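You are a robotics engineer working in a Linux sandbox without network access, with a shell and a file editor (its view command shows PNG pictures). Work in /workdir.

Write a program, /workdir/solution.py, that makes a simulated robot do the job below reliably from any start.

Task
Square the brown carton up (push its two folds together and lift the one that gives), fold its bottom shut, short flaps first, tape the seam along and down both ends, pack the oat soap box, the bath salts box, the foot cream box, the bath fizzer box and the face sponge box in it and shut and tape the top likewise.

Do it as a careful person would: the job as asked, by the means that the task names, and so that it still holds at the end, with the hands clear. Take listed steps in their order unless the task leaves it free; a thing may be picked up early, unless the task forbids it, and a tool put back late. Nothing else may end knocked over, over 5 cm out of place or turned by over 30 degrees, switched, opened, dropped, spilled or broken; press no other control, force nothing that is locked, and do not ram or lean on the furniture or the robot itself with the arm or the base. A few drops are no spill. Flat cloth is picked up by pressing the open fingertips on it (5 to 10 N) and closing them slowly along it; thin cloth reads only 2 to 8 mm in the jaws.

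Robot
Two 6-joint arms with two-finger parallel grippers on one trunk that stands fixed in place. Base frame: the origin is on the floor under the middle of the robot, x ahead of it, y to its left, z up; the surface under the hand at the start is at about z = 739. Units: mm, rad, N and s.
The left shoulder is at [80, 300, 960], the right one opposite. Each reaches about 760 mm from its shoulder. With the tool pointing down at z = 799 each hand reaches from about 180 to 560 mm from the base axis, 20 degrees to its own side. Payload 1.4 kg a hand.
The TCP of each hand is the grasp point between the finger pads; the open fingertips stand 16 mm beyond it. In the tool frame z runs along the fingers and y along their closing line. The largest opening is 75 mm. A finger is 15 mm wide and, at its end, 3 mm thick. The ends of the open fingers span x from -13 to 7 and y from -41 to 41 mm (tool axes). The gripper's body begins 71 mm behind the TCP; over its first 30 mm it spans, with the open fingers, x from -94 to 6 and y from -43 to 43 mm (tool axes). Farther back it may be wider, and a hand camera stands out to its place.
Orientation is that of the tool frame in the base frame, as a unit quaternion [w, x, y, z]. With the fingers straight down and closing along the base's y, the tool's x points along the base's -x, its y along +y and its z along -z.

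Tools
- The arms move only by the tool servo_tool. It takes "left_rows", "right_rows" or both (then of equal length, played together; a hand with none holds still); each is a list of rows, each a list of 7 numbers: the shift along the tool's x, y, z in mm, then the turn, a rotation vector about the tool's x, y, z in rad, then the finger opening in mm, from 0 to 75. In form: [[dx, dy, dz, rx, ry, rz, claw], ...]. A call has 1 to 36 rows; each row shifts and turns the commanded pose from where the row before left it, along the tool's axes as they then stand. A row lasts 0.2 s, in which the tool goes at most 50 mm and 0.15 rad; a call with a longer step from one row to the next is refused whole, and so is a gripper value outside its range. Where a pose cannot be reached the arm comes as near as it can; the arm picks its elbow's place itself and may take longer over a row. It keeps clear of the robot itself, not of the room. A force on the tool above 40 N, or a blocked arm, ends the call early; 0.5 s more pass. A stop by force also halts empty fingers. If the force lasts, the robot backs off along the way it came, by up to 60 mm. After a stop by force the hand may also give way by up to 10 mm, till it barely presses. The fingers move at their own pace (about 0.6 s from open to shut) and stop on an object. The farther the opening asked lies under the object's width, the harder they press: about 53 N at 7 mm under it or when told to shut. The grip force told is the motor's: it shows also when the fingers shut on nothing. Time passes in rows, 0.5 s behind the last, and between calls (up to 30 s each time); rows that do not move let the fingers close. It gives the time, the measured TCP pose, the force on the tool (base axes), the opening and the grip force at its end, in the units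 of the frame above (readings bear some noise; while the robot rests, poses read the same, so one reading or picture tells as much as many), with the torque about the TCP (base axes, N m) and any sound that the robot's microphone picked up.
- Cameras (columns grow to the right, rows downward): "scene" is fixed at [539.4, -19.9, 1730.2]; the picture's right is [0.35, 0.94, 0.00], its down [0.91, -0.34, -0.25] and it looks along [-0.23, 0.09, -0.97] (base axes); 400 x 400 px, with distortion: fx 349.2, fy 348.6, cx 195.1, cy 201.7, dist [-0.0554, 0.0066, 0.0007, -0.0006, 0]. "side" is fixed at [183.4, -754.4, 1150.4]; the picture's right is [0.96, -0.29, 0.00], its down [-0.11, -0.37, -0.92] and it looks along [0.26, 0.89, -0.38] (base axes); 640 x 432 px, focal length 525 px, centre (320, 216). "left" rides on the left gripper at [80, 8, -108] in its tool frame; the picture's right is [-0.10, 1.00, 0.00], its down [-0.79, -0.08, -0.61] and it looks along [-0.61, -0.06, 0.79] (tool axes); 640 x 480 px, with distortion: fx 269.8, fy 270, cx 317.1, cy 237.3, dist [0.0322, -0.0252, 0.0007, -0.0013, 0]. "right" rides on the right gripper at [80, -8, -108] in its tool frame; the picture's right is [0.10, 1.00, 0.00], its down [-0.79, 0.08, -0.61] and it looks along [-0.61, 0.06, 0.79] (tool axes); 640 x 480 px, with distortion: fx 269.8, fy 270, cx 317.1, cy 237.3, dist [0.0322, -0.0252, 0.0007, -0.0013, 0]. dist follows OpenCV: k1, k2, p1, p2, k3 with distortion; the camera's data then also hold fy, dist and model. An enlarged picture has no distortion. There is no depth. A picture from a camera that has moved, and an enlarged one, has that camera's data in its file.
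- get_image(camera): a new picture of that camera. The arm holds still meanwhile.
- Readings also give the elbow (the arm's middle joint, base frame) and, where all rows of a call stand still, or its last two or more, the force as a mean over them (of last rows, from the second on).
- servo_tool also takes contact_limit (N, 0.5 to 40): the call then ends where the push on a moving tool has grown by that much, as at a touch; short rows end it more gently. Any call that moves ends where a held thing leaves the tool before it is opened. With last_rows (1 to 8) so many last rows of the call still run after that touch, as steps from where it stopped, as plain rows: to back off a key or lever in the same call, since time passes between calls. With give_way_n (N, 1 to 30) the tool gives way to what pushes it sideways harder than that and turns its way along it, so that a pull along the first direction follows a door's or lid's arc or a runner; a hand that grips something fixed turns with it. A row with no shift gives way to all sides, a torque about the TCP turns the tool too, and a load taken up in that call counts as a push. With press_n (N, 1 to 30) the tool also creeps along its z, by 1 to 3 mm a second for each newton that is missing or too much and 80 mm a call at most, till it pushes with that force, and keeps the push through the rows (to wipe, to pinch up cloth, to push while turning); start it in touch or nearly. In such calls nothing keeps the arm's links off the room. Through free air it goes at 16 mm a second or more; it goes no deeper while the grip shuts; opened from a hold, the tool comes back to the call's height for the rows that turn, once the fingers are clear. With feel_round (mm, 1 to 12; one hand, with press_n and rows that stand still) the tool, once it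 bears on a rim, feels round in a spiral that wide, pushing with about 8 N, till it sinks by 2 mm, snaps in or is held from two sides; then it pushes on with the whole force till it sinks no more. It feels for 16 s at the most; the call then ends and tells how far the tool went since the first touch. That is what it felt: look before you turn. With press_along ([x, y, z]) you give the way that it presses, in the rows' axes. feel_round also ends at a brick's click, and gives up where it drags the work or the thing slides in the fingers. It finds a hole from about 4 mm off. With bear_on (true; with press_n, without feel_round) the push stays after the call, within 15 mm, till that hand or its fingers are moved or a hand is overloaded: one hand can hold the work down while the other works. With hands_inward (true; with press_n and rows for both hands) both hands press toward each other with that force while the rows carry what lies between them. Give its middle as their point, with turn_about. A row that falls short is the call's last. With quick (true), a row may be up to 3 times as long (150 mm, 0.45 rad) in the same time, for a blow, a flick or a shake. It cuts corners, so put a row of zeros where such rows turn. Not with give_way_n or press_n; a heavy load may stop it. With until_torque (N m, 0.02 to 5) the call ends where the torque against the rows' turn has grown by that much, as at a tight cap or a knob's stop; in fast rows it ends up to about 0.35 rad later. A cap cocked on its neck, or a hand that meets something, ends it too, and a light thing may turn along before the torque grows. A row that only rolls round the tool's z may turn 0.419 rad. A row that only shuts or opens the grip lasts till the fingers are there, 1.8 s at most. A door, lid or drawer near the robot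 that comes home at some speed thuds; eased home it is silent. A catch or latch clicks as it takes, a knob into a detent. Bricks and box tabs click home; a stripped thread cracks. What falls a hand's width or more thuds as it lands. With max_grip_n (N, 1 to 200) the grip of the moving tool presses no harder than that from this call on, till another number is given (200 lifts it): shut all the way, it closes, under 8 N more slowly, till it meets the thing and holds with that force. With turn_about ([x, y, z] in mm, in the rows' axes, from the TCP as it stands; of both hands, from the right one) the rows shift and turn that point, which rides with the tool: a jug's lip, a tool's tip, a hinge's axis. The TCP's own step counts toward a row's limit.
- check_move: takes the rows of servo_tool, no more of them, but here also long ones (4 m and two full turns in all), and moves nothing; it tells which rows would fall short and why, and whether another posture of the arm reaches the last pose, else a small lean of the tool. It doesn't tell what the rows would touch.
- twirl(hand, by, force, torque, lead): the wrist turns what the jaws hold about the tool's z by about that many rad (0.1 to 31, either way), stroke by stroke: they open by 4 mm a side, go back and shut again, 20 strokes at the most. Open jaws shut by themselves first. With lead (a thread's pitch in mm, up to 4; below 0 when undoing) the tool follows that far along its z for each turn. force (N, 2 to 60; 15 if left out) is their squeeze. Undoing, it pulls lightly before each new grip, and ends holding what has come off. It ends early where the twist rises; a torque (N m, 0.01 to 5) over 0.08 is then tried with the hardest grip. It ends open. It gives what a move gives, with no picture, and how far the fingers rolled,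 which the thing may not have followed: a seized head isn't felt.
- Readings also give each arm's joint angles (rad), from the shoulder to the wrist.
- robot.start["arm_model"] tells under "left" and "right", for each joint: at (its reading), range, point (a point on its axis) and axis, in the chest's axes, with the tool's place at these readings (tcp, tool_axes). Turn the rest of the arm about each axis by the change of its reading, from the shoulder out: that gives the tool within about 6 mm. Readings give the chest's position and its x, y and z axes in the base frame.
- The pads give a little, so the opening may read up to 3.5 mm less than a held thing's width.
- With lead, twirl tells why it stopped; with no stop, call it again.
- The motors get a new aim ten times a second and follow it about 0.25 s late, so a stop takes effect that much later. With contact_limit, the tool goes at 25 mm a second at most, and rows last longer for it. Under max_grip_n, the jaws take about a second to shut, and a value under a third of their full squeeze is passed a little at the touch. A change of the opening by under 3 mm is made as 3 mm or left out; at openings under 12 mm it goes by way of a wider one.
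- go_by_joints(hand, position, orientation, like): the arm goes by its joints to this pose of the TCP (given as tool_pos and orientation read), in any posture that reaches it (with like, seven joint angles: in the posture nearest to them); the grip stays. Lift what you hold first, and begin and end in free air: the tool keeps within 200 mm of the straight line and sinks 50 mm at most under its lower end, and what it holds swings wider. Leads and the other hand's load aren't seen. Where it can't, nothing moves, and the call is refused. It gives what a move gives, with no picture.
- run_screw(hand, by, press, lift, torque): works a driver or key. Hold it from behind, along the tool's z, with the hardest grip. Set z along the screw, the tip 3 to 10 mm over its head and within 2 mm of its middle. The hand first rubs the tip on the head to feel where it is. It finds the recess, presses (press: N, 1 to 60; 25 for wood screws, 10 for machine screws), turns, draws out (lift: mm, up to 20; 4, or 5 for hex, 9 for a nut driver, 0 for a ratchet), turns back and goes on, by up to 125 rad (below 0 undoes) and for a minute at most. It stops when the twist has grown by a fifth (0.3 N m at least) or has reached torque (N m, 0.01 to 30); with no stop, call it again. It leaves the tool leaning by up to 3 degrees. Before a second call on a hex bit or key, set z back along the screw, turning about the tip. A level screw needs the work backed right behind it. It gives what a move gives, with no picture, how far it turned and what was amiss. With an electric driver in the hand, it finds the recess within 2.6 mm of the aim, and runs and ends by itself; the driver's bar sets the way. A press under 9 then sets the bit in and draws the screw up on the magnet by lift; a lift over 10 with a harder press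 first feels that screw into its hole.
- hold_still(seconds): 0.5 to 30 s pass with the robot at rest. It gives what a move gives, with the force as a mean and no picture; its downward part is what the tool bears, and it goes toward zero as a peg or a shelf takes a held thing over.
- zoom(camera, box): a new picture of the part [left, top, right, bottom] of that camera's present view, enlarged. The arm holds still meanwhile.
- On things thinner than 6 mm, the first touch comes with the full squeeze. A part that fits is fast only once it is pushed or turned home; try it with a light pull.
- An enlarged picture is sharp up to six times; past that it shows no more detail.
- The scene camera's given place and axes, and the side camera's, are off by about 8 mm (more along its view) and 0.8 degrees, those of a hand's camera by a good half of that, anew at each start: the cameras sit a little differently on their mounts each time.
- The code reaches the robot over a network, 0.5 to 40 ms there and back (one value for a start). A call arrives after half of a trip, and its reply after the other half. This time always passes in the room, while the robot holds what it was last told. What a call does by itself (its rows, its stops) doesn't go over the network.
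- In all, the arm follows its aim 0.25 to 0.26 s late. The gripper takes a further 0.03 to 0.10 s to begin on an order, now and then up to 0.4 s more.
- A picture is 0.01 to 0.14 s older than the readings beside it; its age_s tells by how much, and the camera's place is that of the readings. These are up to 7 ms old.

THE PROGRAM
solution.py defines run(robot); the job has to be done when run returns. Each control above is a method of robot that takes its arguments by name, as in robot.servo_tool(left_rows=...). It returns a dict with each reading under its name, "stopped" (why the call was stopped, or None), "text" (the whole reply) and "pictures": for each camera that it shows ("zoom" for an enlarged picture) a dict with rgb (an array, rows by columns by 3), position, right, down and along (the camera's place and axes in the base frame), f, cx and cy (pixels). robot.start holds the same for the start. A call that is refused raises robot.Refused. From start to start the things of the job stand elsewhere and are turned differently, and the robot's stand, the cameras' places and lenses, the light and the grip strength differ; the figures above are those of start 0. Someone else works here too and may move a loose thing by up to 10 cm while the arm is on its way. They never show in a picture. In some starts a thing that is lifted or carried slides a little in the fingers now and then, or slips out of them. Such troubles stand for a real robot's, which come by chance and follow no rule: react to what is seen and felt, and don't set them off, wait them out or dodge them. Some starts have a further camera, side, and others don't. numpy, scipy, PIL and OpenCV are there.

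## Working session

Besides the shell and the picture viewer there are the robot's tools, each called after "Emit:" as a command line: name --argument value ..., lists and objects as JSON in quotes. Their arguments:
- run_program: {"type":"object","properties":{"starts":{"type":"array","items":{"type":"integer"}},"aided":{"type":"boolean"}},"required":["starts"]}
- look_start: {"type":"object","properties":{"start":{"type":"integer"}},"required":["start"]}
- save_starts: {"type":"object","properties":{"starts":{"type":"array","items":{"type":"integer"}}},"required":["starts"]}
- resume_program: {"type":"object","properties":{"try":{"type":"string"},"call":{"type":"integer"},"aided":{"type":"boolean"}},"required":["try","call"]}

Start 0 reads:
clock: 0.0
left_tool_pos: [365.9, 307.1, 953.6]
left_orientation: [0.001, 0.0, 1.0, 0.002]
left_force: [-0.3, -0.3, -0.6]
left_ft_torque: [0.03, -0.03, -0.01]
left_width: 74.9
left_grasp_force: 0.0
left_joint angles: [-0.017, 0.3, 0.0, 1.583, 1.257, 1.574, -0.019]
left_elbow: [157.9, 301.9, 1212.1]
right_tool_pos: [269.6, -18.4, 952.3]
right_orientation: [-0.006, -0.002, 1.0, -0.006]
right_force: [0.9, -0.4, -0.3]
right_ft_torque: [0.01, 0.03, -0.03]
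right_width: 74.9
right_grasp_force: 0.0
right_joint angles: [0.836, 0.435, 0.0, 1.407, 1.318, 1.569, 0.834]
right_elbow: [148.1, -203.0, 1199.0]
chest position: [0.1, -0.1, 960.1]
chest axes: [[1.0, 0.0002, 0.0], [-0.0002, 1.0, 0.0], [0.0, 0.0, 1.0]]
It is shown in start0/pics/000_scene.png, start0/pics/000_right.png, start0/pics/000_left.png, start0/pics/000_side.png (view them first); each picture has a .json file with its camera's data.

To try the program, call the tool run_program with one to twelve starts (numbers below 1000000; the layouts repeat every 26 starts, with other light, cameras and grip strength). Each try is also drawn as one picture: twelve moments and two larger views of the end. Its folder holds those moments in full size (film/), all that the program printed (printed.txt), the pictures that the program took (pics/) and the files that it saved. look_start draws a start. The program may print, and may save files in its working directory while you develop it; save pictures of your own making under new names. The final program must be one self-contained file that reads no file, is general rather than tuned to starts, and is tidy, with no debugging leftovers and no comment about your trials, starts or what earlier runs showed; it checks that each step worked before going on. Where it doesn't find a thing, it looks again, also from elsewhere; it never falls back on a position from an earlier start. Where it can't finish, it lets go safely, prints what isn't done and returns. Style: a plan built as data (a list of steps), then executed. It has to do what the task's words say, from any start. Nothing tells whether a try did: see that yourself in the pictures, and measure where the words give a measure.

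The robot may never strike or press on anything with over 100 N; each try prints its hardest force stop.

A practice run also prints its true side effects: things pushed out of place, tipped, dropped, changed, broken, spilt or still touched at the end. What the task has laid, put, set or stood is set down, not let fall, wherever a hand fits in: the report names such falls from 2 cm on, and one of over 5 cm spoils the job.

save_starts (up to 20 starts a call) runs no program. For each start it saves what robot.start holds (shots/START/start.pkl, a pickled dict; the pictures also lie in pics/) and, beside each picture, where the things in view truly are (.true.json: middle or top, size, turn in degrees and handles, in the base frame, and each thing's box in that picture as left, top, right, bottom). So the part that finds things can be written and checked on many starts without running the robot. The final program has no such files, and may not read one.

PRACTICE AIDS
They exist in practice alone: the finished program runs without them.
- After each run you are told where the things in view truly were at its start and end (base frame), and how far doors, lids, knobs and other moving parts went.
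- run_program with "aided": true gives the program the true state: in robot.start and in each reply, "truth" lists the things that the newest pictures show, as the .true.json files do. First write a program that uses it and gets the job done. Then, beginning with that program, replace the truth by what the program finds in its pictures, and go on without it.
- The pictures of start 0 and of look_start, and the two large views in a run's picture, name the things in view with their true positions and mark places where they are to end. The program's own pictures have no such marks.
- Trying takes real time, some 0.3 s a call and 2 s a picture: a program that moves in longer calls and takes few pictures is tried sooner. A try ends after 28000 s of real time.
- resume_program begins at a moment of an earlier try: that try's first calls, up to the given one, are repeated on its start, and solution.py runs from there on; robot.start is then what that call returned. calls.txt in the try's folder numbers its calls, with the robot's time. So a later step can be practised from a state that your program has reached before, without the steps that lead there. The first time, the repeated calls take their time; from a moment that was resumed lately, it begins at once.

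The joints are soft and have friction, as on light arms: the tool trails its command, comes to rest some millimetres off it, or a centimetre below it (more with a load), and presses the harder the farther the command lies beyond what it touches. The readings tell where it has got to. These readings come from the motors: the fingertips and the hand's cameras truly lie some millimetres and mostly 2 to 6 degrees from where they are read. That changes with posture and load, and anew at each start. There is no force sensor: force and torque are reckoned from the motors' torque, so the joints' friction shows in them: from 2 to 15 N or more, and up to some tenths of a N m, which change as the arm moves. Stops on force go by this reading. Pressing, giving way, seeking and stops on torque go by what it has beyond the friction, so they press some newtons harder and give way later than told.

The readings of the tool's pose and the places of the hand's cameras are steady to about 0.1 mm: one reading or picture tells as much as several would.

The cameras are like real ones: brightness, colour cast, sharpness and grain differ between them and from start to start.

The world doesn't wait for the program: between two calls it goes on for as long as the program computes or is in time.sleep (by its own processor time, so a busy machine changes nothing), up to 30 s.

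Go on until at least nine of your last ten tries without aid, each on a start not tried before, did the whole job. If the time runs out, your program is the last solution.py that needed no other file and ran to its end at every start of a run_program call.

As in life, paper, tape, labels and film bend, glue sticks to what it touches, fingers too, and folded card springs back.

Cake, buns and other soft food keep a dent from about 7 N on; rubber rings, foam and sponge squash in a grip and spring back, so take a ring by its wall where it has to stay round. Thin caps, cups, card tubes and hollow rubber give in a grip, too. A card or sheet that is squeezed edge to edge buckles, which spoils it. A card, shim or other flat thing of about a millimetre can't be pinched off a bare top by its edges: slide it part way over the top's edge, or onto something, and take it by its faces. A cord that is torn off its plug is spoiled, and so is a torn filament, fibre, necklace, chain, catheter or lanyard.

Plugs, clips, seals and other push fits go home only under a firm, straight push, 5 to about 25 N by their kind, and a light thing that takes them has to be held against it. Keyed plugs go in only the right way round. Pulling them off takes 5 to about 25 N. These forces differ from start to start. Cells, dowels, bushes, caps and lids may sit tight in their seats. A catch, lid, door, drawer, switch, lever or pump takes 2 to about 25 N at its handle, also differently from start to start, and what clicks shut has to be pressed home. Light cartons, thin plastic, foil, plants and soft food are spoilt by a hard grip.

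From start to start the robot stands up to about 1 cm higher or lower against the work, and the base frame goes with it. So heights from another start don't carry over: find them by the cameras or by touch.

```bash
cd /workdir; ls -laR . | head -50; for f in start0/pics/*.json; do echo $f; cat $f; echo; done; nproc; free -g; python3 -c "import cv2, scipy, numpy; print(cv2.__version__, scipy.__version__, numpy.__version__)"
```

```text
.:
total 16
drwxr-xr-x  4 agent agent 4096 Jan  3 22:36 .
drwxr-xr-x 22 root  root  4096 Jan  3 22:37 ..
drwxr-xr-x  2 agent agent 4096 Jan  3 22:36 pics
drwxr-xr-x  3 agent agent 4096 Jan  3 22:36 start0

./pics:
total 8
drwxr-xr-x 2 agent agent 4096 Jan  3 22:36 .
drwxr-xr-x 4 agent agent 4096 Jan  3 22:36 ..

./start0:
total 12
drwxr-xr-x 3 agent agent 4096 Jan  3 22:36 .
drwxr-xr-x 4 agent agent 4096 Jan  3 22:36 ..
drwxr-xr-x 2 agent agent 4096 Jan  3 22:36 pics

./start0/pics:
total 1596
drwxr-xr-x 2 agent agent   4096 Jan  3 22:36 .
drwxr-xr-x 3 agent agent   4096 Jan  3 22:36 ..
-rw-r--r-- 1 agent agent    276 Jan  1  1970 000_left.json
-rw-r--r-- 1 agent agent 423507 Jan  1  1970 000_left.png
-rw-r--r-- 1 agent agent    276 Jan  1  1970 000_right.json
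-rw-r--r-- 1 agent agent 450297 Jan  1  1970 000_right.png
-rw-r--r-- 1 agent agent    271 Jan  1  1970 000_scene.json
-rw-r--r-- 1 agent agent 281580 Jan  1  1970 000_scene.png
-rw-r--r-- 1 agent agent    197 Jan  1  1970 000_side.json
-rw-r--r-- 1 agent agent 447054 Jan  1  1970 000_side.png
start0/pics/000_left.json
{"position": [286.4, 315.8, 1061.8], "right": [0.0978, 0.9952, 0.0041], "down": [0.7861, -0.0799, 0.6129], "along": [0.6103, -0.0567, -0.7902], "f": 269.8, "cx": 317.1, "cy": 237.3, "fy": 270.0, "dist": [0.0322, -0.0252, 0.0007, -0.0013, 0], "model": "radial", "age_s": 0.026}
start0/pics/000_right.json
{"position": [192.0, -25.2, 1059.8], "right": [-0.1007, 0.9949, -0.0102], "down": [0.7947, 0.0867, 0.6008], "along": [0.5986, 0.0524, -0.7993], "f": 269.8, "cx": 317.1, "cy": 237.3, "fy": 270.0, "dist": [0.0322, -0.0252, 0.0007, -0.0013, 0], "model": "radial", "age_s": 0.041}
start0/pics/000_scene.json
{"position": [539.4, -19.9, 1730.2], "right": [0.3539, 0.9353, 0.0], "down": [0.9056, -0.3427, -0.25], "along": [-0.2338, 0.0885, -0.9683], "f": 349.2, "cx": 195.1, "cy": 201.7, "fy": 348.6, "dist": [-0.0554, 0.0066, 0.0007, -0.0006, 0], "model": "radial", "age_s": 0.12}
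start0/pics/000_side.json
{"position": [183.4, -754.4, 1150.4], "right": [0.9584, -0.2855, 0.0], "down": [-0.1093, -0.3668, -0.9239], "along": [0.2638, 0.8854, -0.3827], "f": 524.7, "cx": 320.0, "cy": 216.0, "age_s": 0.091}
2
               total        used        free      shared  buff/cache   available
Mem:               3           0           3           0           0           3
Swap:              0           0           0
4.12.0 1.16.1 2.3.5
```

View /workdir/start0/pics/000_scene.png

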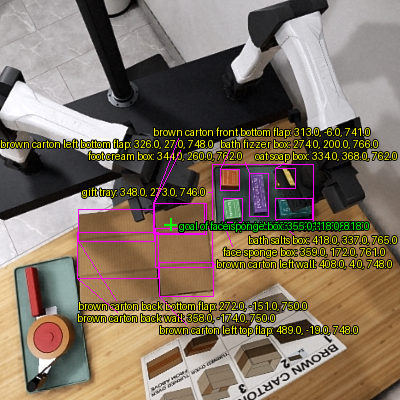

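View /workdir/start0/pics/000_side.png

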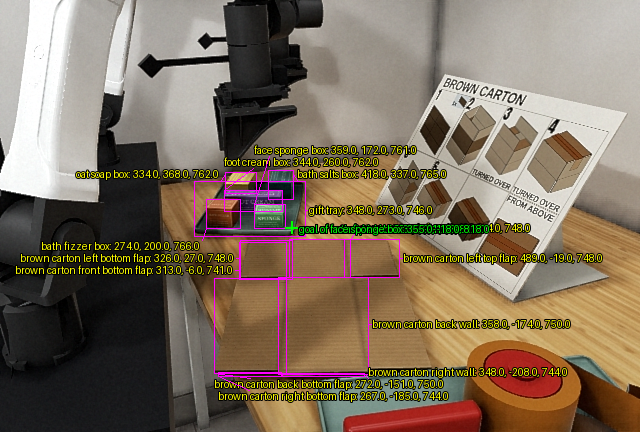

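View /workdir/start0/pics/000_left.png

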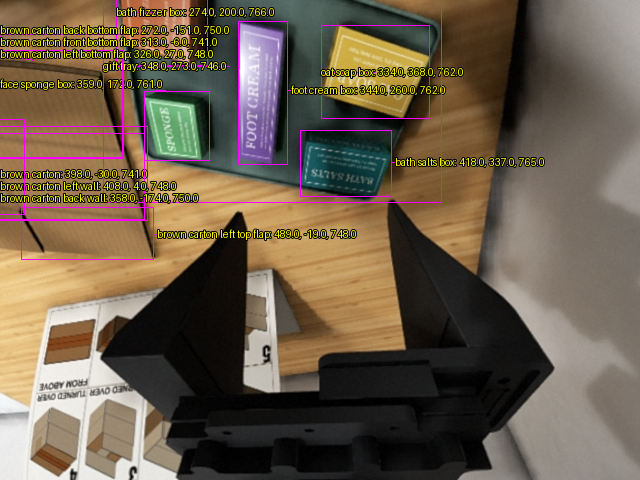

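View /workdir/start0/pics/000_right.png

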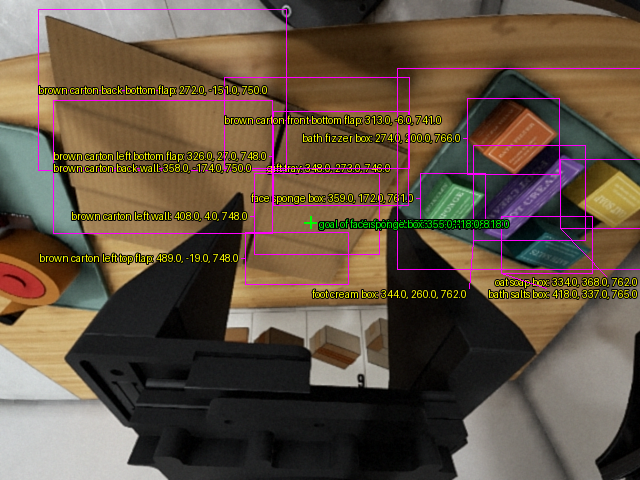

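Emit:
save_starts --starts '[0,1,2,3,4,5,6,7,8,9,10,11,12]'

```text
shots/0: start.pkl, pics/000_scene.true.json, pics/000_right.true.json, pics/000_left.true.json, pics/000_side.true.json
shots/1: start.pkl, pics/000_scene.true.json, pics/000_right.true.json, pics/000_left.true.json, pics/000_side.true.json
shots/2: start.pkl, pics/000_scene.true.json, pics/000_right.true.json, pics/000_left.true.json, pics/000_side.true.json
shots/3: start.pkl, pics/000_scene.true.json, pics/000_right.true.json, pics/000_left.true.json, pics/000_side.true.json
shots/4: start.pkl, pics/000_scene.true.json, pics/000_right.true.json, pics/000_left.true.json, pics/000_side.true.json
shots/5: start.pkl, pics/000_scene.true.json, pics/000_right.true.json, pics/000_left.true.json, pics/000_side.true.json
shots/6: start.pkl, pics/000_scene.true.json, pics/000_right.true.json, pics/000_left.true.json, pics/000_side.true.json
shots/7: start.pkl, pics/000_scene.true.json, pics/000_right.true.json, pics/000_left.true.json, pics/000_side.true.json
shots/8: start.pkl, pics/000_scene.true.json, pics/000_right.true.json, pics/000_left.true.json, pics/000_side.true.json
shots/9: start.pkl, pics/000_scene.true.json, pics/000_right.true.json, pics/000_left.true.json, pics/000_side.true.json
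shots/10: start.pkl, pics/000_scene.true.json, pics/000_right.true.json, pics/000_left.true.json, pics/000_side.true.json
shots/11: start.pkl, pics/000_scene.true.json, pics/000_right.true.json, pics/000_left.true.json, pics/000_side.true.json
shots/12: start.pkl, pics/000_scene.true.json, pics/000_right.true.json, pics/000_left.true.json, pics/000_side.true.json
```

Emit:
save_starts --starts '[13,14,15,16,17,18,19,20,21,22,23,24,25]'

```text
shots/13: start.pkl, pics/000_scene.true.json, pics/000_right.true.json, pics/000_left.true.json, pics/000_side.true.json
shots/14: start.pkl, pics/000_scene.true.json, pics/000_right.true.json, pics/000_left.true.json, pics/000_side.true.json
shots/15: start.pkl, pics/000_scene.true.json, pics/000_right.true.json, pics/000_left.true.json, pics/000_side.true.json
shots/16: start.pkl, pics/000_scene.true.json, pics/000_right.true.json, pics/000_left.true.json, pics/000_side.true.json
shots/17: start.pkl, pics/000_scene.true.json, pics/000_right.true.json, pics/000_left.true.json, pics/000_side.true.json
shots/18: start.pkl, pics/000_scene.true.json, pics/000_right.true.json, pics/000_left.true.json, pics/000_side.true.json
shots/19: start.pkl, pics/000_scene.true.json, pics/000_right.true.json, pics/000_left.true.json, pics/000_side.true.json
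shots/20: start.pkl, pics/000_scene.true.json, pics/000_right.true.json, pics/000_left.true.json, pics/000_side.true.json
shots/21: start.pkl, pics/000_scene.true.json, pics/000_right.true.json, pics/000_left.true.json, pics/000_side.true.json
shots/22: start.pkl, pics/000_scene.true.json, pics/000_right.true.json, pics/000_left.true.json, pics/000_side.true.json
shots/23: start.pkl, pics/000_scene.true.json, pics/000_right.true.json, pics/000_left.true.json, pics/000_side.true.json
shots/24: start.pkl, pics/000_scene.true.json, pics/000_right.true.json, pics/000_left.true.json, pics/000_side.true.json
shots/25: start.pkl, pics/000_scene.true.json, pics/000_right.true.json, pics/000_left.true.json, pics/000_side.true.json
```

```bash
cd /workdir; ls shots/0/pics; python3 -c "
import json,pickle
for c in ['scene','side']:
    d=json.load(open('shots/0/pics/000_%s.true.json'%c))
    print(type(d))
    for t in (d if isinstance(d,list) else d.items()): print(t)
s=pickle.load(open('shots/0/start.pkl','rb'))
for k,v in s.items():
    if k!='pictures': print(k,v)
print({k:{a:(b if a!='rgb' else b.shape) for a,b in v.items()} for k,v in s['pictures'].items()})
"
```

```text
000_left.json
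000_left.png
000_left.true.json
000_right.json
000_right.png
000_right.true.json
000_scene.json
000_scene.png
000_scene.true.json
000_side.json
000_side.png
000_side.true.json
<class 'dict'>
('time_s', 0.0)
('things', [{'name': 'brown carton', 'centre': [398.0, -30.0, 741.0], 'size': [220.0, 101.0, 4.0], 'yaw': -106.0, 'tilt': 0, 'foot_top_z': [739.0, 743.0]}, {'name': 'oat soap box', 'centre': [334.0, 368.0, 762.0], 'size': [82.0, 52.0, 32.0], 'yaw': -111.0, 'tilt': 0, 'foot_top_z': [746.0, 778.0], 'box': [275, 168, 295, 188]}, {'name': 'brown carton inside', 'top': [355.0, -18.0, 818.0], 'size': [208.0, 138.0], 'yaw': -106.0}, {'name': 'bath salts box', 'centre': [418.0, 337.0, 765.0], 'size': [90.0, 50.0, 38.0], 'yaw': -106.0, 'tilt': 0, 'foot_top_z': [746.0, 784.0], 'box': [275, 198, 312, 219]}, {'name': 'foot cream box', 'centre': [344.0, 260.0, 762.0], 'size': [115.0, 36.0, 32.0], 'yaw': 163.0, 'tilt': 0, 'foot_top_z': [746.0, 778.0], 'box': [249, 173, 268, 216]}, {'name': 'bath fizzer box', 'centre': [274.0, 200.0, 766.0], 'size': [50.0, 50.0, 40.0], 'yaw': 157.0, 'tilt': 0, 'foot_top_z': [746.0, 786.0], 'box': [220, 169, 239, 190]}, {'name': 'face sponge box', 'centre': [359.0, 172.0, 761.0], 'size': [55.0, 45.0, 30.0], 'yaw': 166.0, 'tilt': 0, 'foot_top_z': [746.0, 776.0], 'box': [223, 198, 242, 222]}, {'name': 'gift tray', 'centre': [348.0, 273.0, 746.0], 'size': [190.0, 280.0, 13.0], 'yaw': 161.0, 'tilt': 0, 'foot_top_z': [739.0, 752.0], 'box': [212, 164, 313, 229]}, {'name': 'brown carton left bottom flap', 'centre': [326.0, 27.0, 748.0], 'handles': [[291.0, 11.0, 748.0]], 'moves': 'turns', 'axis': [-0.27, -0.96, 0.03], 'pivot': [363.0, 16.0, 748.0], 'now': 0.0, 'shut_open': [90.0, 0.0], 'box': [154, 203, 206, 234]}, {'name': 'brown carton front bottom flap',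 'centre': [313.0, -6.0, 741.0], 'handles': [[293.0, 36.0, 741.0]], 'moves': 'turns', 'axis': [0.27, 0.96, 0.0], 'pivot': [349.0, -16.0, 741.0], 'now': 0.0, 'shut_open': [90.0, 0.0], 'box': [153, 203, 204, 233]}, {'name': 'brown carton back bottom flap', 'centre': [272.0, -151.0, 750.0], 'handles': [[234.0, -177.0, 750.0]], 'moves': 'turns', 'axis': [-0.27, -0.96, 0.0], 'pivot': [309.0, -161.0, 750.0], 'now': 0.0, 'shut_open': [90.0, 0.0], 'box': [78, 209, 154, 241]}, {'name': 'brown carton left wall', 'centre': [408.0, 4.0, 748.0], 'moves': 'turns', 'axis': [-0.96, 0.27, 0.0], 'pivot': [387.0, -68.0, 748.0], 'now': 2.0, 'shut_open': [90.0, 0.0], 'box': [155, 228, 212, 267]}, {'name': 'brown carton right bottom flap', 'centre': [267.0, -185.0, 744.0], 'handles': [[244.0, -154.0, 743.0]], 'moves': 'turns', 'axis': [0.27, 0.96, -0.03], 'pivot': [303.0, -196.0, 744.0], 'now': -0.0, 'shut_open': [90.0, 0.0]}, {'name': 'brown carton back wall', 'centre': [358.0, -174.0, 750.0], 'moves': 'turns', 'axis': [-0.96, 0.27, 0.0], 'pivot': [328.0, -280.0, 748.0], 'now': 178.0, 'shut_open': [90.0, 0.0], 'box': [77, 232, 158, 278]}, {'name': 'brown carton right wall', 'centre': [348.0, -208.0, 744.0], 'moves': 'turns', 'axis': [-0.96, 0.27, 0.0], 'pivot': [369.0, -136.0, 743.0], 'now': 2.0, 'shut_open': [90.0, 0.0]}, {'name': 'brown carton left top flap', 'centre': [489.0, -19.0, 748.0], 'handles': [[518.0, -27.0, 748.0]], 'moves': 'turns', 'axis': [0.27, 0.96, -0.03], 'pivot': [453.0, -9.0, 748.0], 'now': 0.0, 'shut_open': [90.0, 0.0], 'box': [159, 262, 213, 296]}])
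<class 'dict'>
('time_s', 0.0)
('things', [{'name': 'brown carton', 'centre': [398.0, -30.0, 741.0], 'size': [220.0, 101.0, 4.0], 'yaw': -106.0, 'tilt': 0, 'foot_top_z': [739.0, 743.0]}, {'name': 'oat soap box', 'centre': [334.0, 368.0, 762.0], 'size': [82.0, 52.0, 32.0], 'yaw': -111.0, 'tilt': 0, 'foot_top_z': [746.0, 778.0], 'box': [225, 172, 256, 193]}, {'name': 'brown carton inside', 'top': [355.0, -18.0, 818.0], 'size': [208.0, 138.0], 'yaw': -106.0}, {'name': 'bath salts box', 'centre': [418.0, 337.0, 765.0], 'size': [90.0, 50.0, 38.0], 'yaw': -106.0, 'tilt': 0, 'foot_top_z': [746.0, 784.0], 'box': [268, 170, 293, 199]}, {'name': 'foot cream box', 'centre': [344.0, 260.0, 762.0], 'size': [115.0, 36.0, 32.0], 'yaw': 163.0, 'tilt': 0, 'foot_top_z': [746.0, 778.0], 'box': [224, 190, 282, 211]}, {'name': 'bath fizzer box', 'centre': [274.0, 200.0, 766.0], 'size': [50.0, 50.0, 40.0], 'yaw': 157.0, 'tilt': 0, 'foot_top_z': [746.0, 786.0], 'box': [206, 199, 240, 228]}, {'name': 'face sponge box', 'centre': [359.0, 172.0, 761.0], 'size': [55.0, 45.0, 30.0], 'yaw': 166.0, 'tilt': 0, 'foot_top_z': [746.0, 776.0], 'box': [254, 204, 285, 228]}, {'name': 'gift tray', 'centre': [348.0, 273.0, 746.0], 'size': [190.0, 280.0, 13.0], 'yaw': 161.0, 'tilt': 0, 'foot_top_z': [739.0, 752.0], 'box': [194, 181, 305, 236]}, {'name': 'brown carton left bottom flap', 'centre': [326.0, 27.0, 748.0], 'handles': [[291.0, 11.0, 748.0]], 'moves': 'turns', 'axis': [-0.27, -0.96, 0.03], 'pivot': [363.0, 16.0, 748.0], 'now': 0.0, 'shut_open': [90.0, 0.0], 'box': [240, 240, 292, 279]}, {'name': 'brown carton front bottom flap', 'centre': [313.0, -6.0, 741.0], 'handles': [[293.0, 36.0, 741.0]], 'moves': 'turns', 'axis': [0.27, 0.96, 0.0], 'pivot': [349.0, -16.0, 741.0], 'now': 0.0, 'shut_open': [90.0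, 0.0], 'box': [239, 242, 286, 279]}, {'name': 'brown carton back bottom flap', 'centre': [272.0, -151.0, 750.0], 'handles': [[234.0, -177.0, 750.0]], 'moves': 'turns', 'axis': [-0.27, -0.96, 0.0], 'pivot': [309.0, -161.0, 750.0], 'now': 0.0, 'shut_open': [90.0, 0.0], 'box': [214, 278, 286, 373]}, {'name': 'brown carton left wall', 'centre': [408.0, 4.0, 748.0], 'moves': 'turns', 'axis': [-0.96, 0.27, 0.0], 'pivot': [387.0, -68.0, 748.0], 'now': 2.0, 'shut_open': [90.0, 0.0], 'box': [289, 239, 350, 277]}, {'name': 'brown carton right bottom flap', 'centre': [267.0, -185.0, 744.0], 'handles': [[244.0, -154.0, 743.0]], 'moves': 'turns', 'axis': [0.27, 0.96, -0.03], 'pivot': [303.0, -196.0, 744.0], 'now': -0.0, 'shut_open': [90.0, 0.0], 'box': [218, 372, 281, 376]}, {'name': 'brown carton back wall', 'centre': [358.0, -174.0, 750.0], 'moves': 'turns', 'axis': [-0.96, 0.27, 0.0], 'pivot': [328.0, -280.0, 748.0], 'now': 178.0, 'shut_open': [90.0, 0.0], 'box': [278, 277, 368, 374]}, {'name': 'brown carton right wall', 'centre': [348.0, -208.0, 744.0], 'moves': 'turns', 'axis': [-0.96, 0.27, 0.0], 'pivot': [369.0, -136.0, 743.0], 'now': 2.0, 'shut_open': [90.0, 0.0], 'box': [282, 373, 364, 376]}, {'name': 'brown carton left top flap', 'centre': [489.0, -19.0, 748.0], 'handles': [[518.0, -27.0, 748.0]], 'moves': 'turns', 'axis': [0.27, 0.96, -0.03], 'pivot': [453.0, -9.0, 748.0], 'now': 0.0, 'shut_open': [90.0, 0.0], 'box': [344, 239, 399, 277]}])
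stopped None
text clock: 0.0
left_tool_pos: [365.9, 307.1, 953.6]
left_orientation: [0.001, 0.0, 1.0, 0.002]
left_force: [-0.3, -0.3, -0.6]
left_ft_torque: [0.03, -0.03, -0.01]
left_width: 74.9
left_grasp_force: 0.0
left_joint angles: [-0.017, 0.3, 0.0, 1.583, 1.257, 1.574, -0.019]
left_elbow: [157.9, 301.9, 1212.1]
right_tool_pos: [269.6, -18.4, 952.3]
right_orientation: [-0.006, -0.002, 1.0, -0.006]
right_force: [0.9, -0.4, -0.3]
right_ft_torque: [0.01, 0.03, -0.03]
right_width: 74.9
right_grasp_force: 0.0
right_joint angles: [0.836, 0.435, 0.0, 1.407, 1.318, 1.569, 0.834]
right_elbow: [148.1, -203.0, 1199.0]
chest position: [0.1, -0.1, 960.1]
chest axes: [[1.0, 0.0002, 0.0], [-0.0002, 1.0, 0.0], [0.0, 0.0, 1.0]]
clock 0.0
left_tool_pos [365.9, 307.1, 953.6]
left_orientation [0.001, 0.0, 1.0, 0.002]
left_force [-0.3, -0.3, -0.6]
left_ft_torque [0.03, -0.03, -0.01]
left_width 74.9
left_grasp_force 0.0
left_joint angles [-0.017, 0.3, 0.0, 1.583, 1.257, 1.574, -0.019]
left_elbow [157.9, 301.9, 1212.1]
right_tool_pos [269.6, -18.4, 952.3]
right_orientation [-0.006, -0.002, 1.0, -0.006]
right_force [0.9, -0.4, -0.3]
right_ft_torque [0.01, 0.03, -0.03]
right_width 74.9
right_grasp_force 0.0
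right_joint angles [0.836, 0.435, 0.0, 1.407, 1.318, 1.569, 0.834]
right_elbow [148.1, -203.0, 1199.0]
chest position [0.1, -0.1, 960.1]
chest axes [[1.0, 0.0002, 0.0], [-0.0002, 1.0, 0.0], [0.0, 0.0, 1.0]]
arm_model {'left': {'at': [-0.01745, 0.3002, 0.0, 1.58336, 1.25646, 1.57499, -0.0185], 'range': [[-2.58309, 3.01942], [-1.53589, 2.05949], [0.0, 0.0], [0.03491, 3.05433], [-1.53589, 1.53589], [0.03491, 3.10669], [-2.05949, 2.05949]], 'point': [[60.0, 300.0, -40.9], [80.0, 300.3, 0.0], [80.0, 300.3, 0.0], [158.0, 301.7, 252.2], [409.6, 306.1, 233.9], [449.2, 306.8, 160.0], [409.7, 306.3, 124.6]], 'axis': [[0.0, 0.0, -1.0], [-0.0175, 0.9998, 0.0], [0.0, 0.0, 0.0], [-0.0175, 0.9998, 0.0], [-0.0175, 0.9998, 0.0], [0.9998, 0.0175, 0.0016], [-0.0015, -0.0042, 1.0]], 'slides': [False, False, False, False, False, False, False], 'tcp': [365.9, 306.9, -6.4], 'tool_axes': [[-1.0, 0.001, -0.0015], [0.001, 1.0, 0.0042], [0.0015, 0.0042, -1.0]]}, 'right': {'at': [0.83671, 0.43441, 0.0, 1.40674, 1.31755, 1.56905, 0.83409], 'range': [[-2.58309, 3.01942], [-1.53589, 2.05949], [0.0, 0.0], [0.03491, 3.05433], [-1.53589, 1.53589], [0.03491, 3.10669], [-2.05949, 2.05949]], 'point': [[60.0, -300.0, -40.9], [73.4, -285.1, 0.0], [73.4, -285.1, 0.0], [147.8, -202.7, 239.5], [316.7, -15.5, 231.9], [342.4, 12.9, 157.2], [315.4, -16.8, 122.6]], 'axis': [[0.0, 0.0, 1.0], [-0.7424, 0.6699, 0.0], [0.0, 0.0, 0.0], [-0.7424, 0.6699, 0.0], [-0.7424, 0.6699, 0.0], [-0.6699, -0.7423, 0.017], [-0.0127, -0.0114, -0.9999]], 'slides': [False, False, False, False, False, False, False], 'tcp': [269.8, -18.4, -7.8], 'tool_axes': [[-0.9999, -0.0024, 0.0127], [-0.0025, 0.9999, -0.0114], [-0.0127, -0.0114, -0.9999]]}}
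{'scene': {'position': array([ 539.4,  -19.9, 1730.2]), 'right': array([0.3539, 0.9353, 0.    ]), 'down': array([ 0.9056, -0.3427, -0.25  ]), 'along': array([-0.2338,  0.0885, -0.9683]), 'f': 349.2, 'cx': 195.1, 'cy': 201.7, 'fy': 348.6, 'dist': array([-0.0554,  0.0066,  0.0007, -0.0006,  0.    ]), 'model': 'radial', 'age_s': 0.12, 'rgb': (400, 400, 3)}, 'right': {'position': array([ 192. ,  -25.2, 1059.8]), 'right': array([-0.1007,  0.9949, -0.0102]), 'down': array([0.7947, 0.0867, 0.6008]), 'along': array([ 0.5986,  0.0524, -0.7993]), 'f': 269.8, 'cx': 317.1, 'cy': 237.3, 'fy': 270.0, 'dist': array([ 0.0322, -0.0252,  0.0007, -0.0013,  0.    ]), 'model': 'radial', 'age_s': 0.041, 'rgb': (480, 640, 3)}, 'left': {'position': array([ 286.4,  315.8, 1061.8]), 'right': array([0.0978, 0.9952, 0.0041]), 'down': array([ 0.7861, -0.0799,  0.6129]), 'along': array([ 0.6103, -0.0567, -0.7902]), 'f': 269.8, 'cx': 317.1, 'cy': 237.3, 'fy': 270.0, 'dist': array([ 0.0322, -0.0252,  0.0007, -0.0013,  0.    ]), 'model': 'radial', 'age_s': 0.026, 'rgb': (480, 640, 3)}, 'side': {'position': array([ 183.4, -754.4, 1150.4]), 'right': array([ 0.9584, -0.2855,  0.    ]), 'down': array([-0.1093, -0.3668, -0.9239]), 'along': array([ 0.2638,  0.8854, -0.3827]), 'f': 524.7, 'cx': 320.0, 'cy': 216.0, 'age_s': 0.091, 'rgb': (432, 640, 3)}}
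```

```bash
cd /workdir; mkdir -p v; cat > tools.py <<'E'
import json,pickle,cv2,numpy as np
def load(s): return pickle.load(open(f'/workdir/shots/{s}/start.pkl','rb'))
def truth(s):
    T={}
    for c in ['side','left','right','scene']:
        try: d=json.load(open(f'/workdir/shots/{s}/pics/000_{c}.true.json'))
        except Exception: continue
        for t in d['things']: T[t['name']]=t
    return T
def grid(ims,n,out):
    h=max(i.shape[0] for i in ims); w=max(i.shape[1] for i in ims)
    r=(len(ims)+n-1)//n
    G=np.zeros((r*h,n*w,3),np.uint8)
    for k,i in enumerate(ims): G[k//n*h:k//n*h+i.shape[0],k%n*w:k%n*w+i.shape[1]]=i
    cv2.imwrite(out,G[:,:,::-1])
E
python3 -c "
from tools import *
ims=[]
for s in range(26):
    S=load(s); T=truth(s)
    im=S['pictures']['scene']['rgb'].copy(); cv2.putText(im,str(s),(5,25),0,0.8,(255,255,0),2); ims.append(im)
    c=T.get('brown carton',{}); g=T.get('gift tray',{})
    print(s,list(S['pictures']),c.get('centre'),c.get('size'),c.get('yaw'),T.get('brown carton inside'),g.get('centre'),g.get('yaw'),S['pictures']['scene']['position'],[k for k in T if 'carton' not in k and 'box' not in k])
grid(ims[:12],4,'v/a.png'); grid(ims[12:],5,'v/b.png')
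"
```

```text
0 ['scene', 'right', 'left', 'side'] [398.0, -30.0, 741.0] [220.0, 101.0, 4.0] -106.0 {'name': 'brown carton inside', 'top': [355.0, -18.0, 818.0], 'size': [208.0, 138.0], 'yaw': -106.0} [348.0, 273.0, 746.0] 161.0 [ 539.4  -19.9 1730.2] ['gift tray']
1 ['scene', 'right', 'left', 'side'] [496.0, -67.0, 732.0] [220.0, 101.0, 4.0] -114.0 {'name': 'brown carton inside', 'top': [456.0, -48.0, 808.0], 'size': [208.0, 138.0], 'yaw': -114.0} None None [ 660.8  145.1 1798.7] []
2 ['scene', 'right', 'left', 'side'] None None None {'name': 'brown carton inside', 'top': [429.0, -89.0, 811.0], 'size': [208.0, 138.0], 'yaw': -86.0} [464.0, 221.0, 739.0] -177.0 [ 706.6  170.2 1735. ] ['gift tray']
3 ['scene', 'right', 'left', 'side'] [472.0, -103.0, 747.0] [220.0, 101.0, 4.0] -79.0 {'name': 'brown carton inside', 'top': [428.0, -111.0, 824.0], 'size': [208.0, 138.0], 'yaw': -79.0} [478.0, 189.0, 752.0] 178.0 [ 502.1 -161.9 1856.9] ['gift tray']
4 ['scene', 'right', 'left', 'side'] [420.0, -104.0, 738.0] [220.0, 101.0, 4.0] -93.0 {'name': 'brown carton inside', 'top': [375.0, -101.0, 815.0], 'size': [208.0, 138.0], 'yaw': -93.0} None None [ 692.6 -155.  1766.6] []
5 ['scene', 'right', 'left', 'side'] [472.0, 63.0, 737.0] [220.0, 101.0, 4.0] -86.0 {'name': 'brown carton inside', 'top': [428.0, 60.0, 813.0], 'size': [208.0, 138.0], 'yaw': -86.0} [529.0, 374.0, 741.0] 41.0 [ 622.8  256.8 1814.4] ['gift tray']
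6 ['scene', 'right', 'left', 'side'] [359.0, -161.0, 743.0] [220.0, 101.0, 4.0] -129.0 {'name': 'brown carton inside', 'top': [324.0, -132.0, 819.0], 'size': [208.0, 138.0], 'yaw': -129.0} None None [ 296.1   26.  1716. ] []
7 ['scene', 'right', 'left', 'side'] [414.0, 0.0, 737.0] [220.0, 101.0, 4.0] -120.0 {'name': 'brown carton inside', 'top': [376.0, 22.0, 814.0], 'size': [208.0, 138.0], 'yaw': -120.0} [513.0, 310.0, 742.0] -154.0 [ 656.1   36.1 1737.6] ['gift tray']
8 ['scene', 'right', 'left', 'side'] [470.0, 48.0, 734.0] [220.0, 101.0, 4.0] -81.0 {'name': 'brown carton inside', 'top': [426.0, 41.0, 811.0], 'size': [208.0, 138.0], 'yaw': -81.0} [414.0, 333.0, 739.0] -102.0 [ 616.8  240.7 2105.7] ['gift tray']
9 ['scene', 'right', 'left', 'side'] None None None {'name': 'brown carton inside', 'top': [468.0, -195.0, 825.0], 'size': [208.0, 138.0], 'yaw': -116.0} [583.0, 95.0, 753.0] -45.0 [ 314.4 -304.9 1774.1] ['gift tray']
10 ['scene', 'right', 'left', 'side'] [402.0, 141.0, 750.0] [220.0, 101.0, 4.0] -28.0 {'name': 'brown carton inside', 'top': [381.0, 102.0, 826.0], 'size': [208.0, 138.0], 'yaw': -28.0} [271.0, 495.0, 754.0] 59.0 [ 759.8  442.5 2055.1] ['gift tray']
11 ['scene', 'right', 'left', 'side'] [415.0, -155.0, 746.0] [220.0, 101.0, 4.0] -114.0 {'name': 'brown carton inside', 'top': [374.0, -138.0, 822.0], 'size': [208.0, 138.0], 'yaw': -114.0} None None [ 665.   -59.2 1800.5] []
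12 ['scene', 'right', 'left', 'side'] [422.0, -18.0, 740.0] [220.0, 101.0, 4.0] -105.0 {'name': 'brown carton inside', 'top': [379.0, -7.0, 817.0], 'size': [208.0, 138.0], 'yaw': -105.0} [400.0, 290.0, 745.0] -2.0 [ 476.5  142.  2103.2] ['gift tray']
13 ['scene', 'right', 'left', 'side'] [474.0, 43.0, 745.0] [220.0, 101.0, 4.0] -93.0 {'name': 'brown carton inside', 'top': [430.0, 45.0, 821.0], 'size': [208.0, 138.0], 'yaw': -93.0} [419.0, 373.0, 749.0] -60.0 [ 771.1  321.8 2052.2] ['gift tray']
14 ['scene', 'right', 'left', 'side'] [392.0, -91.0, 745.0] [220.0, 101.0, 4.0] -93.0 {'name': 'brown carton inside', 'top': [347.0, -88.0, 822.0], 'size': [208.0, 138.0], 'yaw': -93.0} [419.0, 192.0, 750.0] -74.0 [ -10.   133.6 2054.5] ['gift tray']
15 ['scene', 'right', 'left', 'side'] [437.0, -17.0, 740.0] [220.0, 101.0, 4.0] -82.0 {'name': 'brown carton inside', 'top': [393.0, -23.0, 816.0], 'size': [208.0, 138.0], 'yaw': -82.0} [397.0, 274.0, 744.0] -154.0 [ 652.7  167.7 2076.1] ['gift tray']
16 ['scene', 'right', 'left', 'side'] None None None {'name': 'brown carton inside', 'top': [417.0, 18.0, 821.0], 'size': [208.0, 138.0], 'yaw': -101.0} [500.0, 319.0, 749.0] -23.0 [ 507.5  119.5 1793.2] ['gift tray']
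17 ['scene', 'right', 'left', 'side'] [501.0, 172.0, 735.0] [220.0, 101.0, 4.0] -55.0 {'name': 'brown carton inside', 'top': [464.0, 147.0, 812.0], 'size': [208.0, 138.0], 'yaw': -55.0} [372.0, 372.0, 740.0] 122.0 [ 431.7 -143.7 2061.4] ['gift tray']
18 ['scene', 'right', 'left', 'side'] [442.0, -48.0, 744.0] [220.0, 101.0, 4.0] -83.0 {'name': 'brown carton inside', 'top': [398.0, -54.0, 821.0], 'size': [208.0, 138.0], 'yaw': -83.0} [446.0, 287.0, 749.0] 122.0 [ 530.8   99.6 1780.1] ['gift tray']
19 ['scene', 'right', 'left', 'side'] [419.0, 148.0, 742.0] [220.0, 101.0, 4.0] -47.0 {'name': 'brown carton inside', 'top': [387.0, 118.0, 818.0], 'size': [208.0, 138.0], 'yaw': -47.0} [251.0, 428.0, 746.0] -141.0 [ 200.8    5.8 1808. ] ['gift tray']
20 ['scene', 'right', 'left', 'side'] None None None {'name': 'brown carton inside', 'top': [381.0, -104.0, 824.0], 'size': [208.0, 138.0], 'yaw': -111.0} [491.0, 166.0, 752.0] -74.0 [ 667.8 -129.7 1736. ] ['gift tray']
21 ['scene', 'right', 'left', 'side'] [403.0, -55.0, 749.0] [220.0, 101.0, 4.0] -81.0 {'name': 'brown carton inside', 'top': [359.0, -62.0, 825.0], 'size': [208.0, 138.0], 'yaw': -81.0} [491.0, 244.0, 753.0] 24.0 [ 479.6  183.8 1751. ] ['gift tray']
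22 ['scene', 'right', 'left', 'side'] None None None {'name': 'brown carton inside', 'top': [516.0, -96.0, 816.0], 'size': [208.0, 138.0], 'yaw': -101.0} [505.0, 219.0, 744.0] -160.0 [ 333.  -321.2 1693. ] ['gift tray']
23 ['scene', 'right', 'left', 'side'] [461.0, 232.0, 732.0] [220.0, 101.0, 4.0] -47.0 {'name': 'brown carton inside', 'top': [429.0, 202.0, 809.0], 'size': [208.0, 138.0], 'yaw': -47.0} [311.0, 443.0, 737.0] -65.0 [ 469.6  -56.3 1664.5] ['gift tray']
24 ['scene', 'right', 'left', 'side'] [451.0, -9.0, 740.0] [220.0, 101.0, 4.0] -79.0 {'name': 'brown carton inside', 'top': [407.0, -17.0, 817.0], 'size': [208.0, 138.0], 'yaw': -79.0} [556.0, 349.0, 745.0] -168.0 [ 646.   132.2 1781.2] ['gift tray']
25 ['scene', 'right', 'left', 'side'] [454.0, -90.0, 745.0] [220.0, 101.0, 4.0] -91.0 {'name': 'brown carton inside', 'top': [409.0, -89.0, 822.0], 'size': [208.0, 138.0], 'yaw': -91.0} None None [ 358.7  162.1 1761.1] []
```

View /workdir/v/a.png

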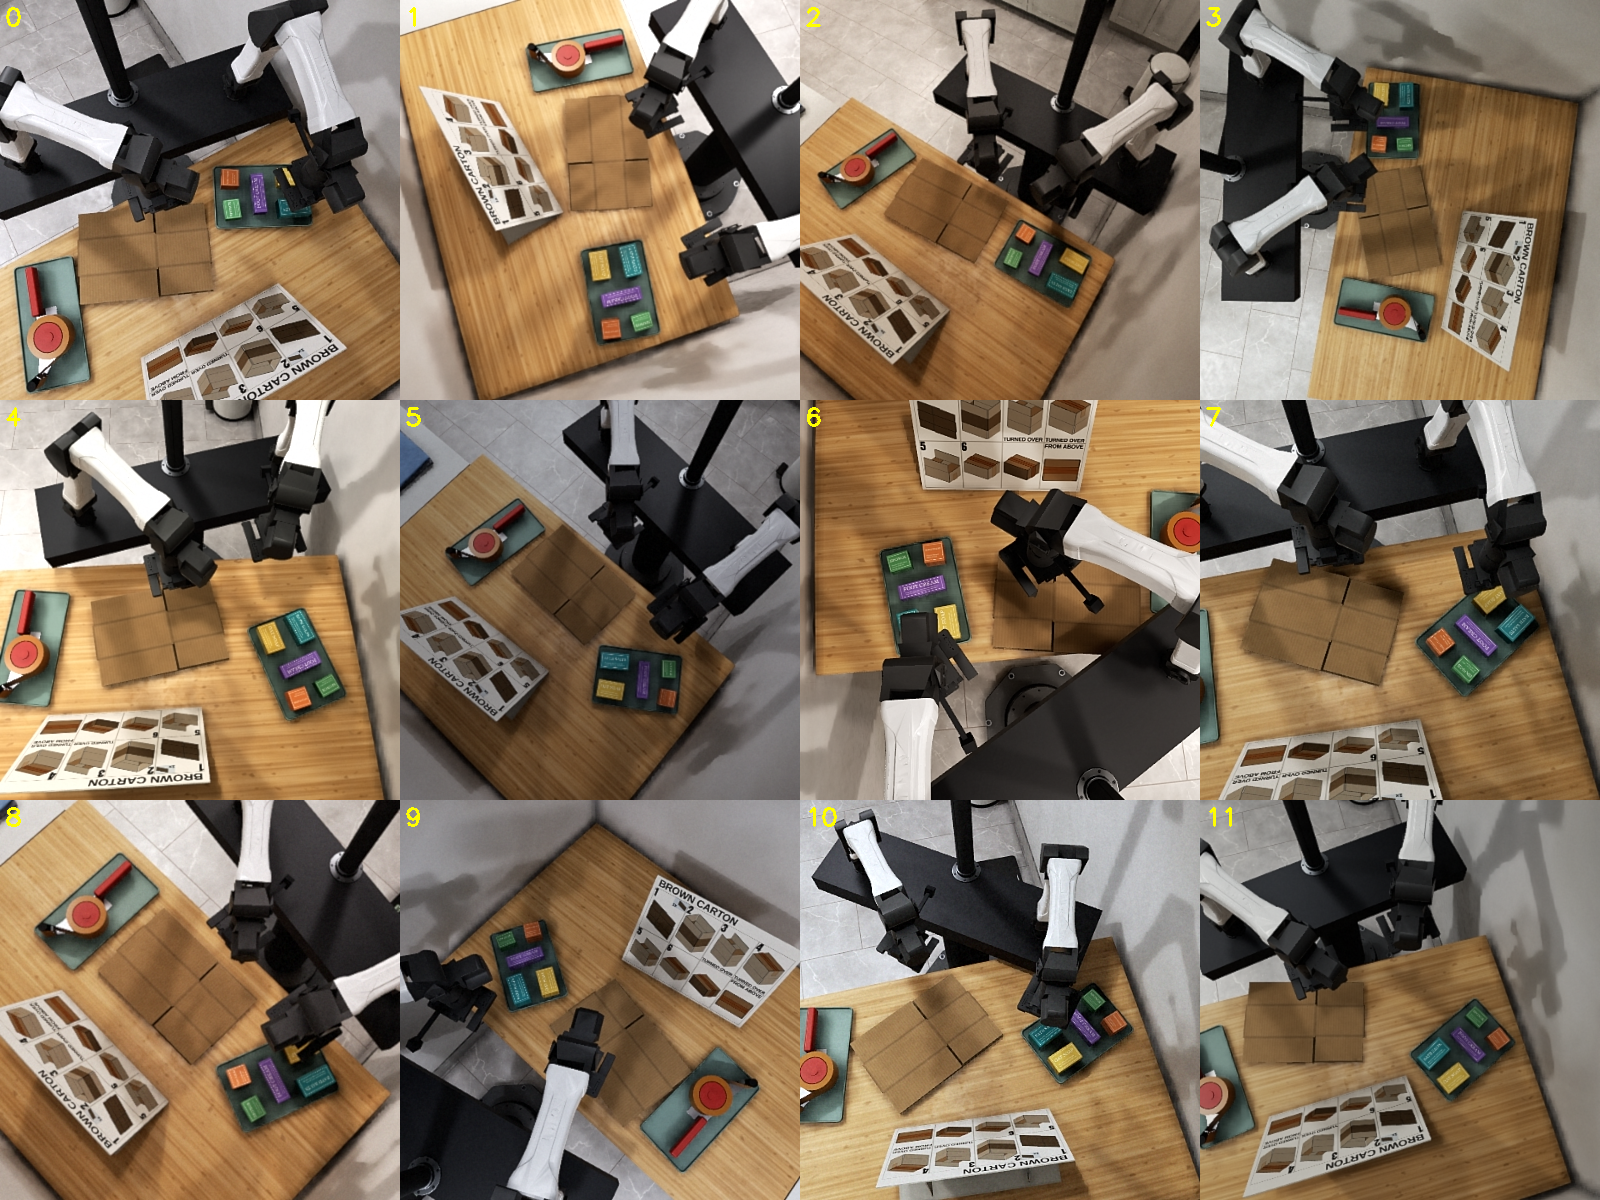

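View /workdir/v/b.png

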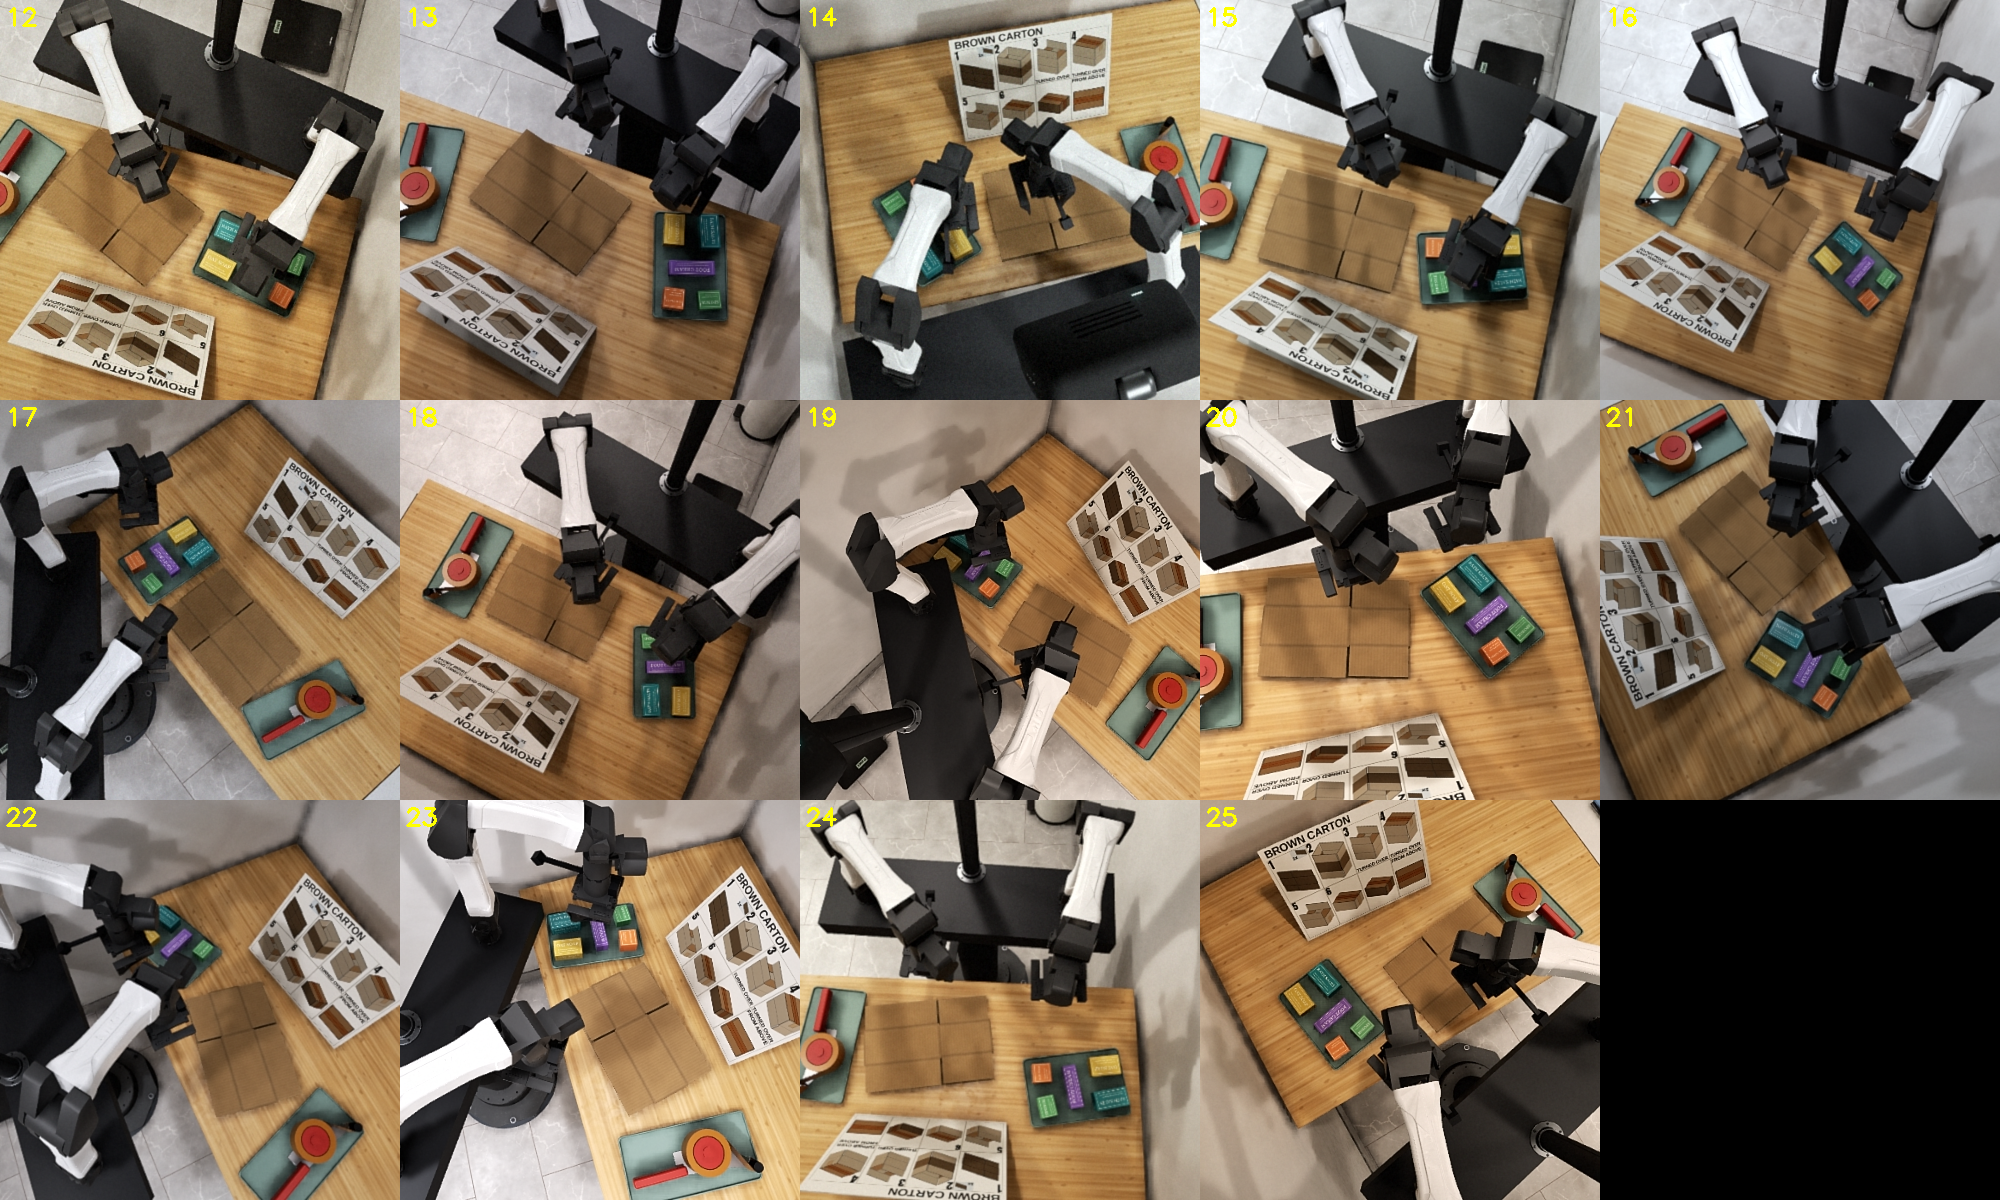

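```bash
cd /workdir; cat > solution.py <<'E'
import numpy as np, cv2, os, sys
def run(robot):
    print(os.getcwd(), os.listdir('.'), sys.path)
    print([m for m in dir(robot) if not m.startswith('_')])
    print(robot.start.get('truth'))
    r=robot.zoom(camera='side',box=[375,65,635,240])
    print(r['text']); print({k:v for k,v in r['pictures']['zoom'].items() if k!='rgb'}, r['pictures']['zoom']['rgb'].shape)
    r=robot.zoom(camera='side',box=[370,140,600,300])
    r=robot.zoom(camera='scene',box=[0,260,130,390])
    print(r['text']); print({k:v for k,v in r['pictures']['zoom'].items() if k!='rgb'}, r['pictures']['zoom']['rgb'].shape)
    r=robot.servo_tool(right_rows=[[0,-40,0,0,0,0,75]]*10)
    print(r['text'], list(r), list(r['pictures']))
    r=robot.get_image(camera='right')
    print(r['text'])
    r=robot.get_image(camera='side')
    print(r.get('truth'))
    r=robot.check_move(right_rows=[[-600,0,0,0,0,0,75]])
    print(r)
E
```

```text
(no output)
```

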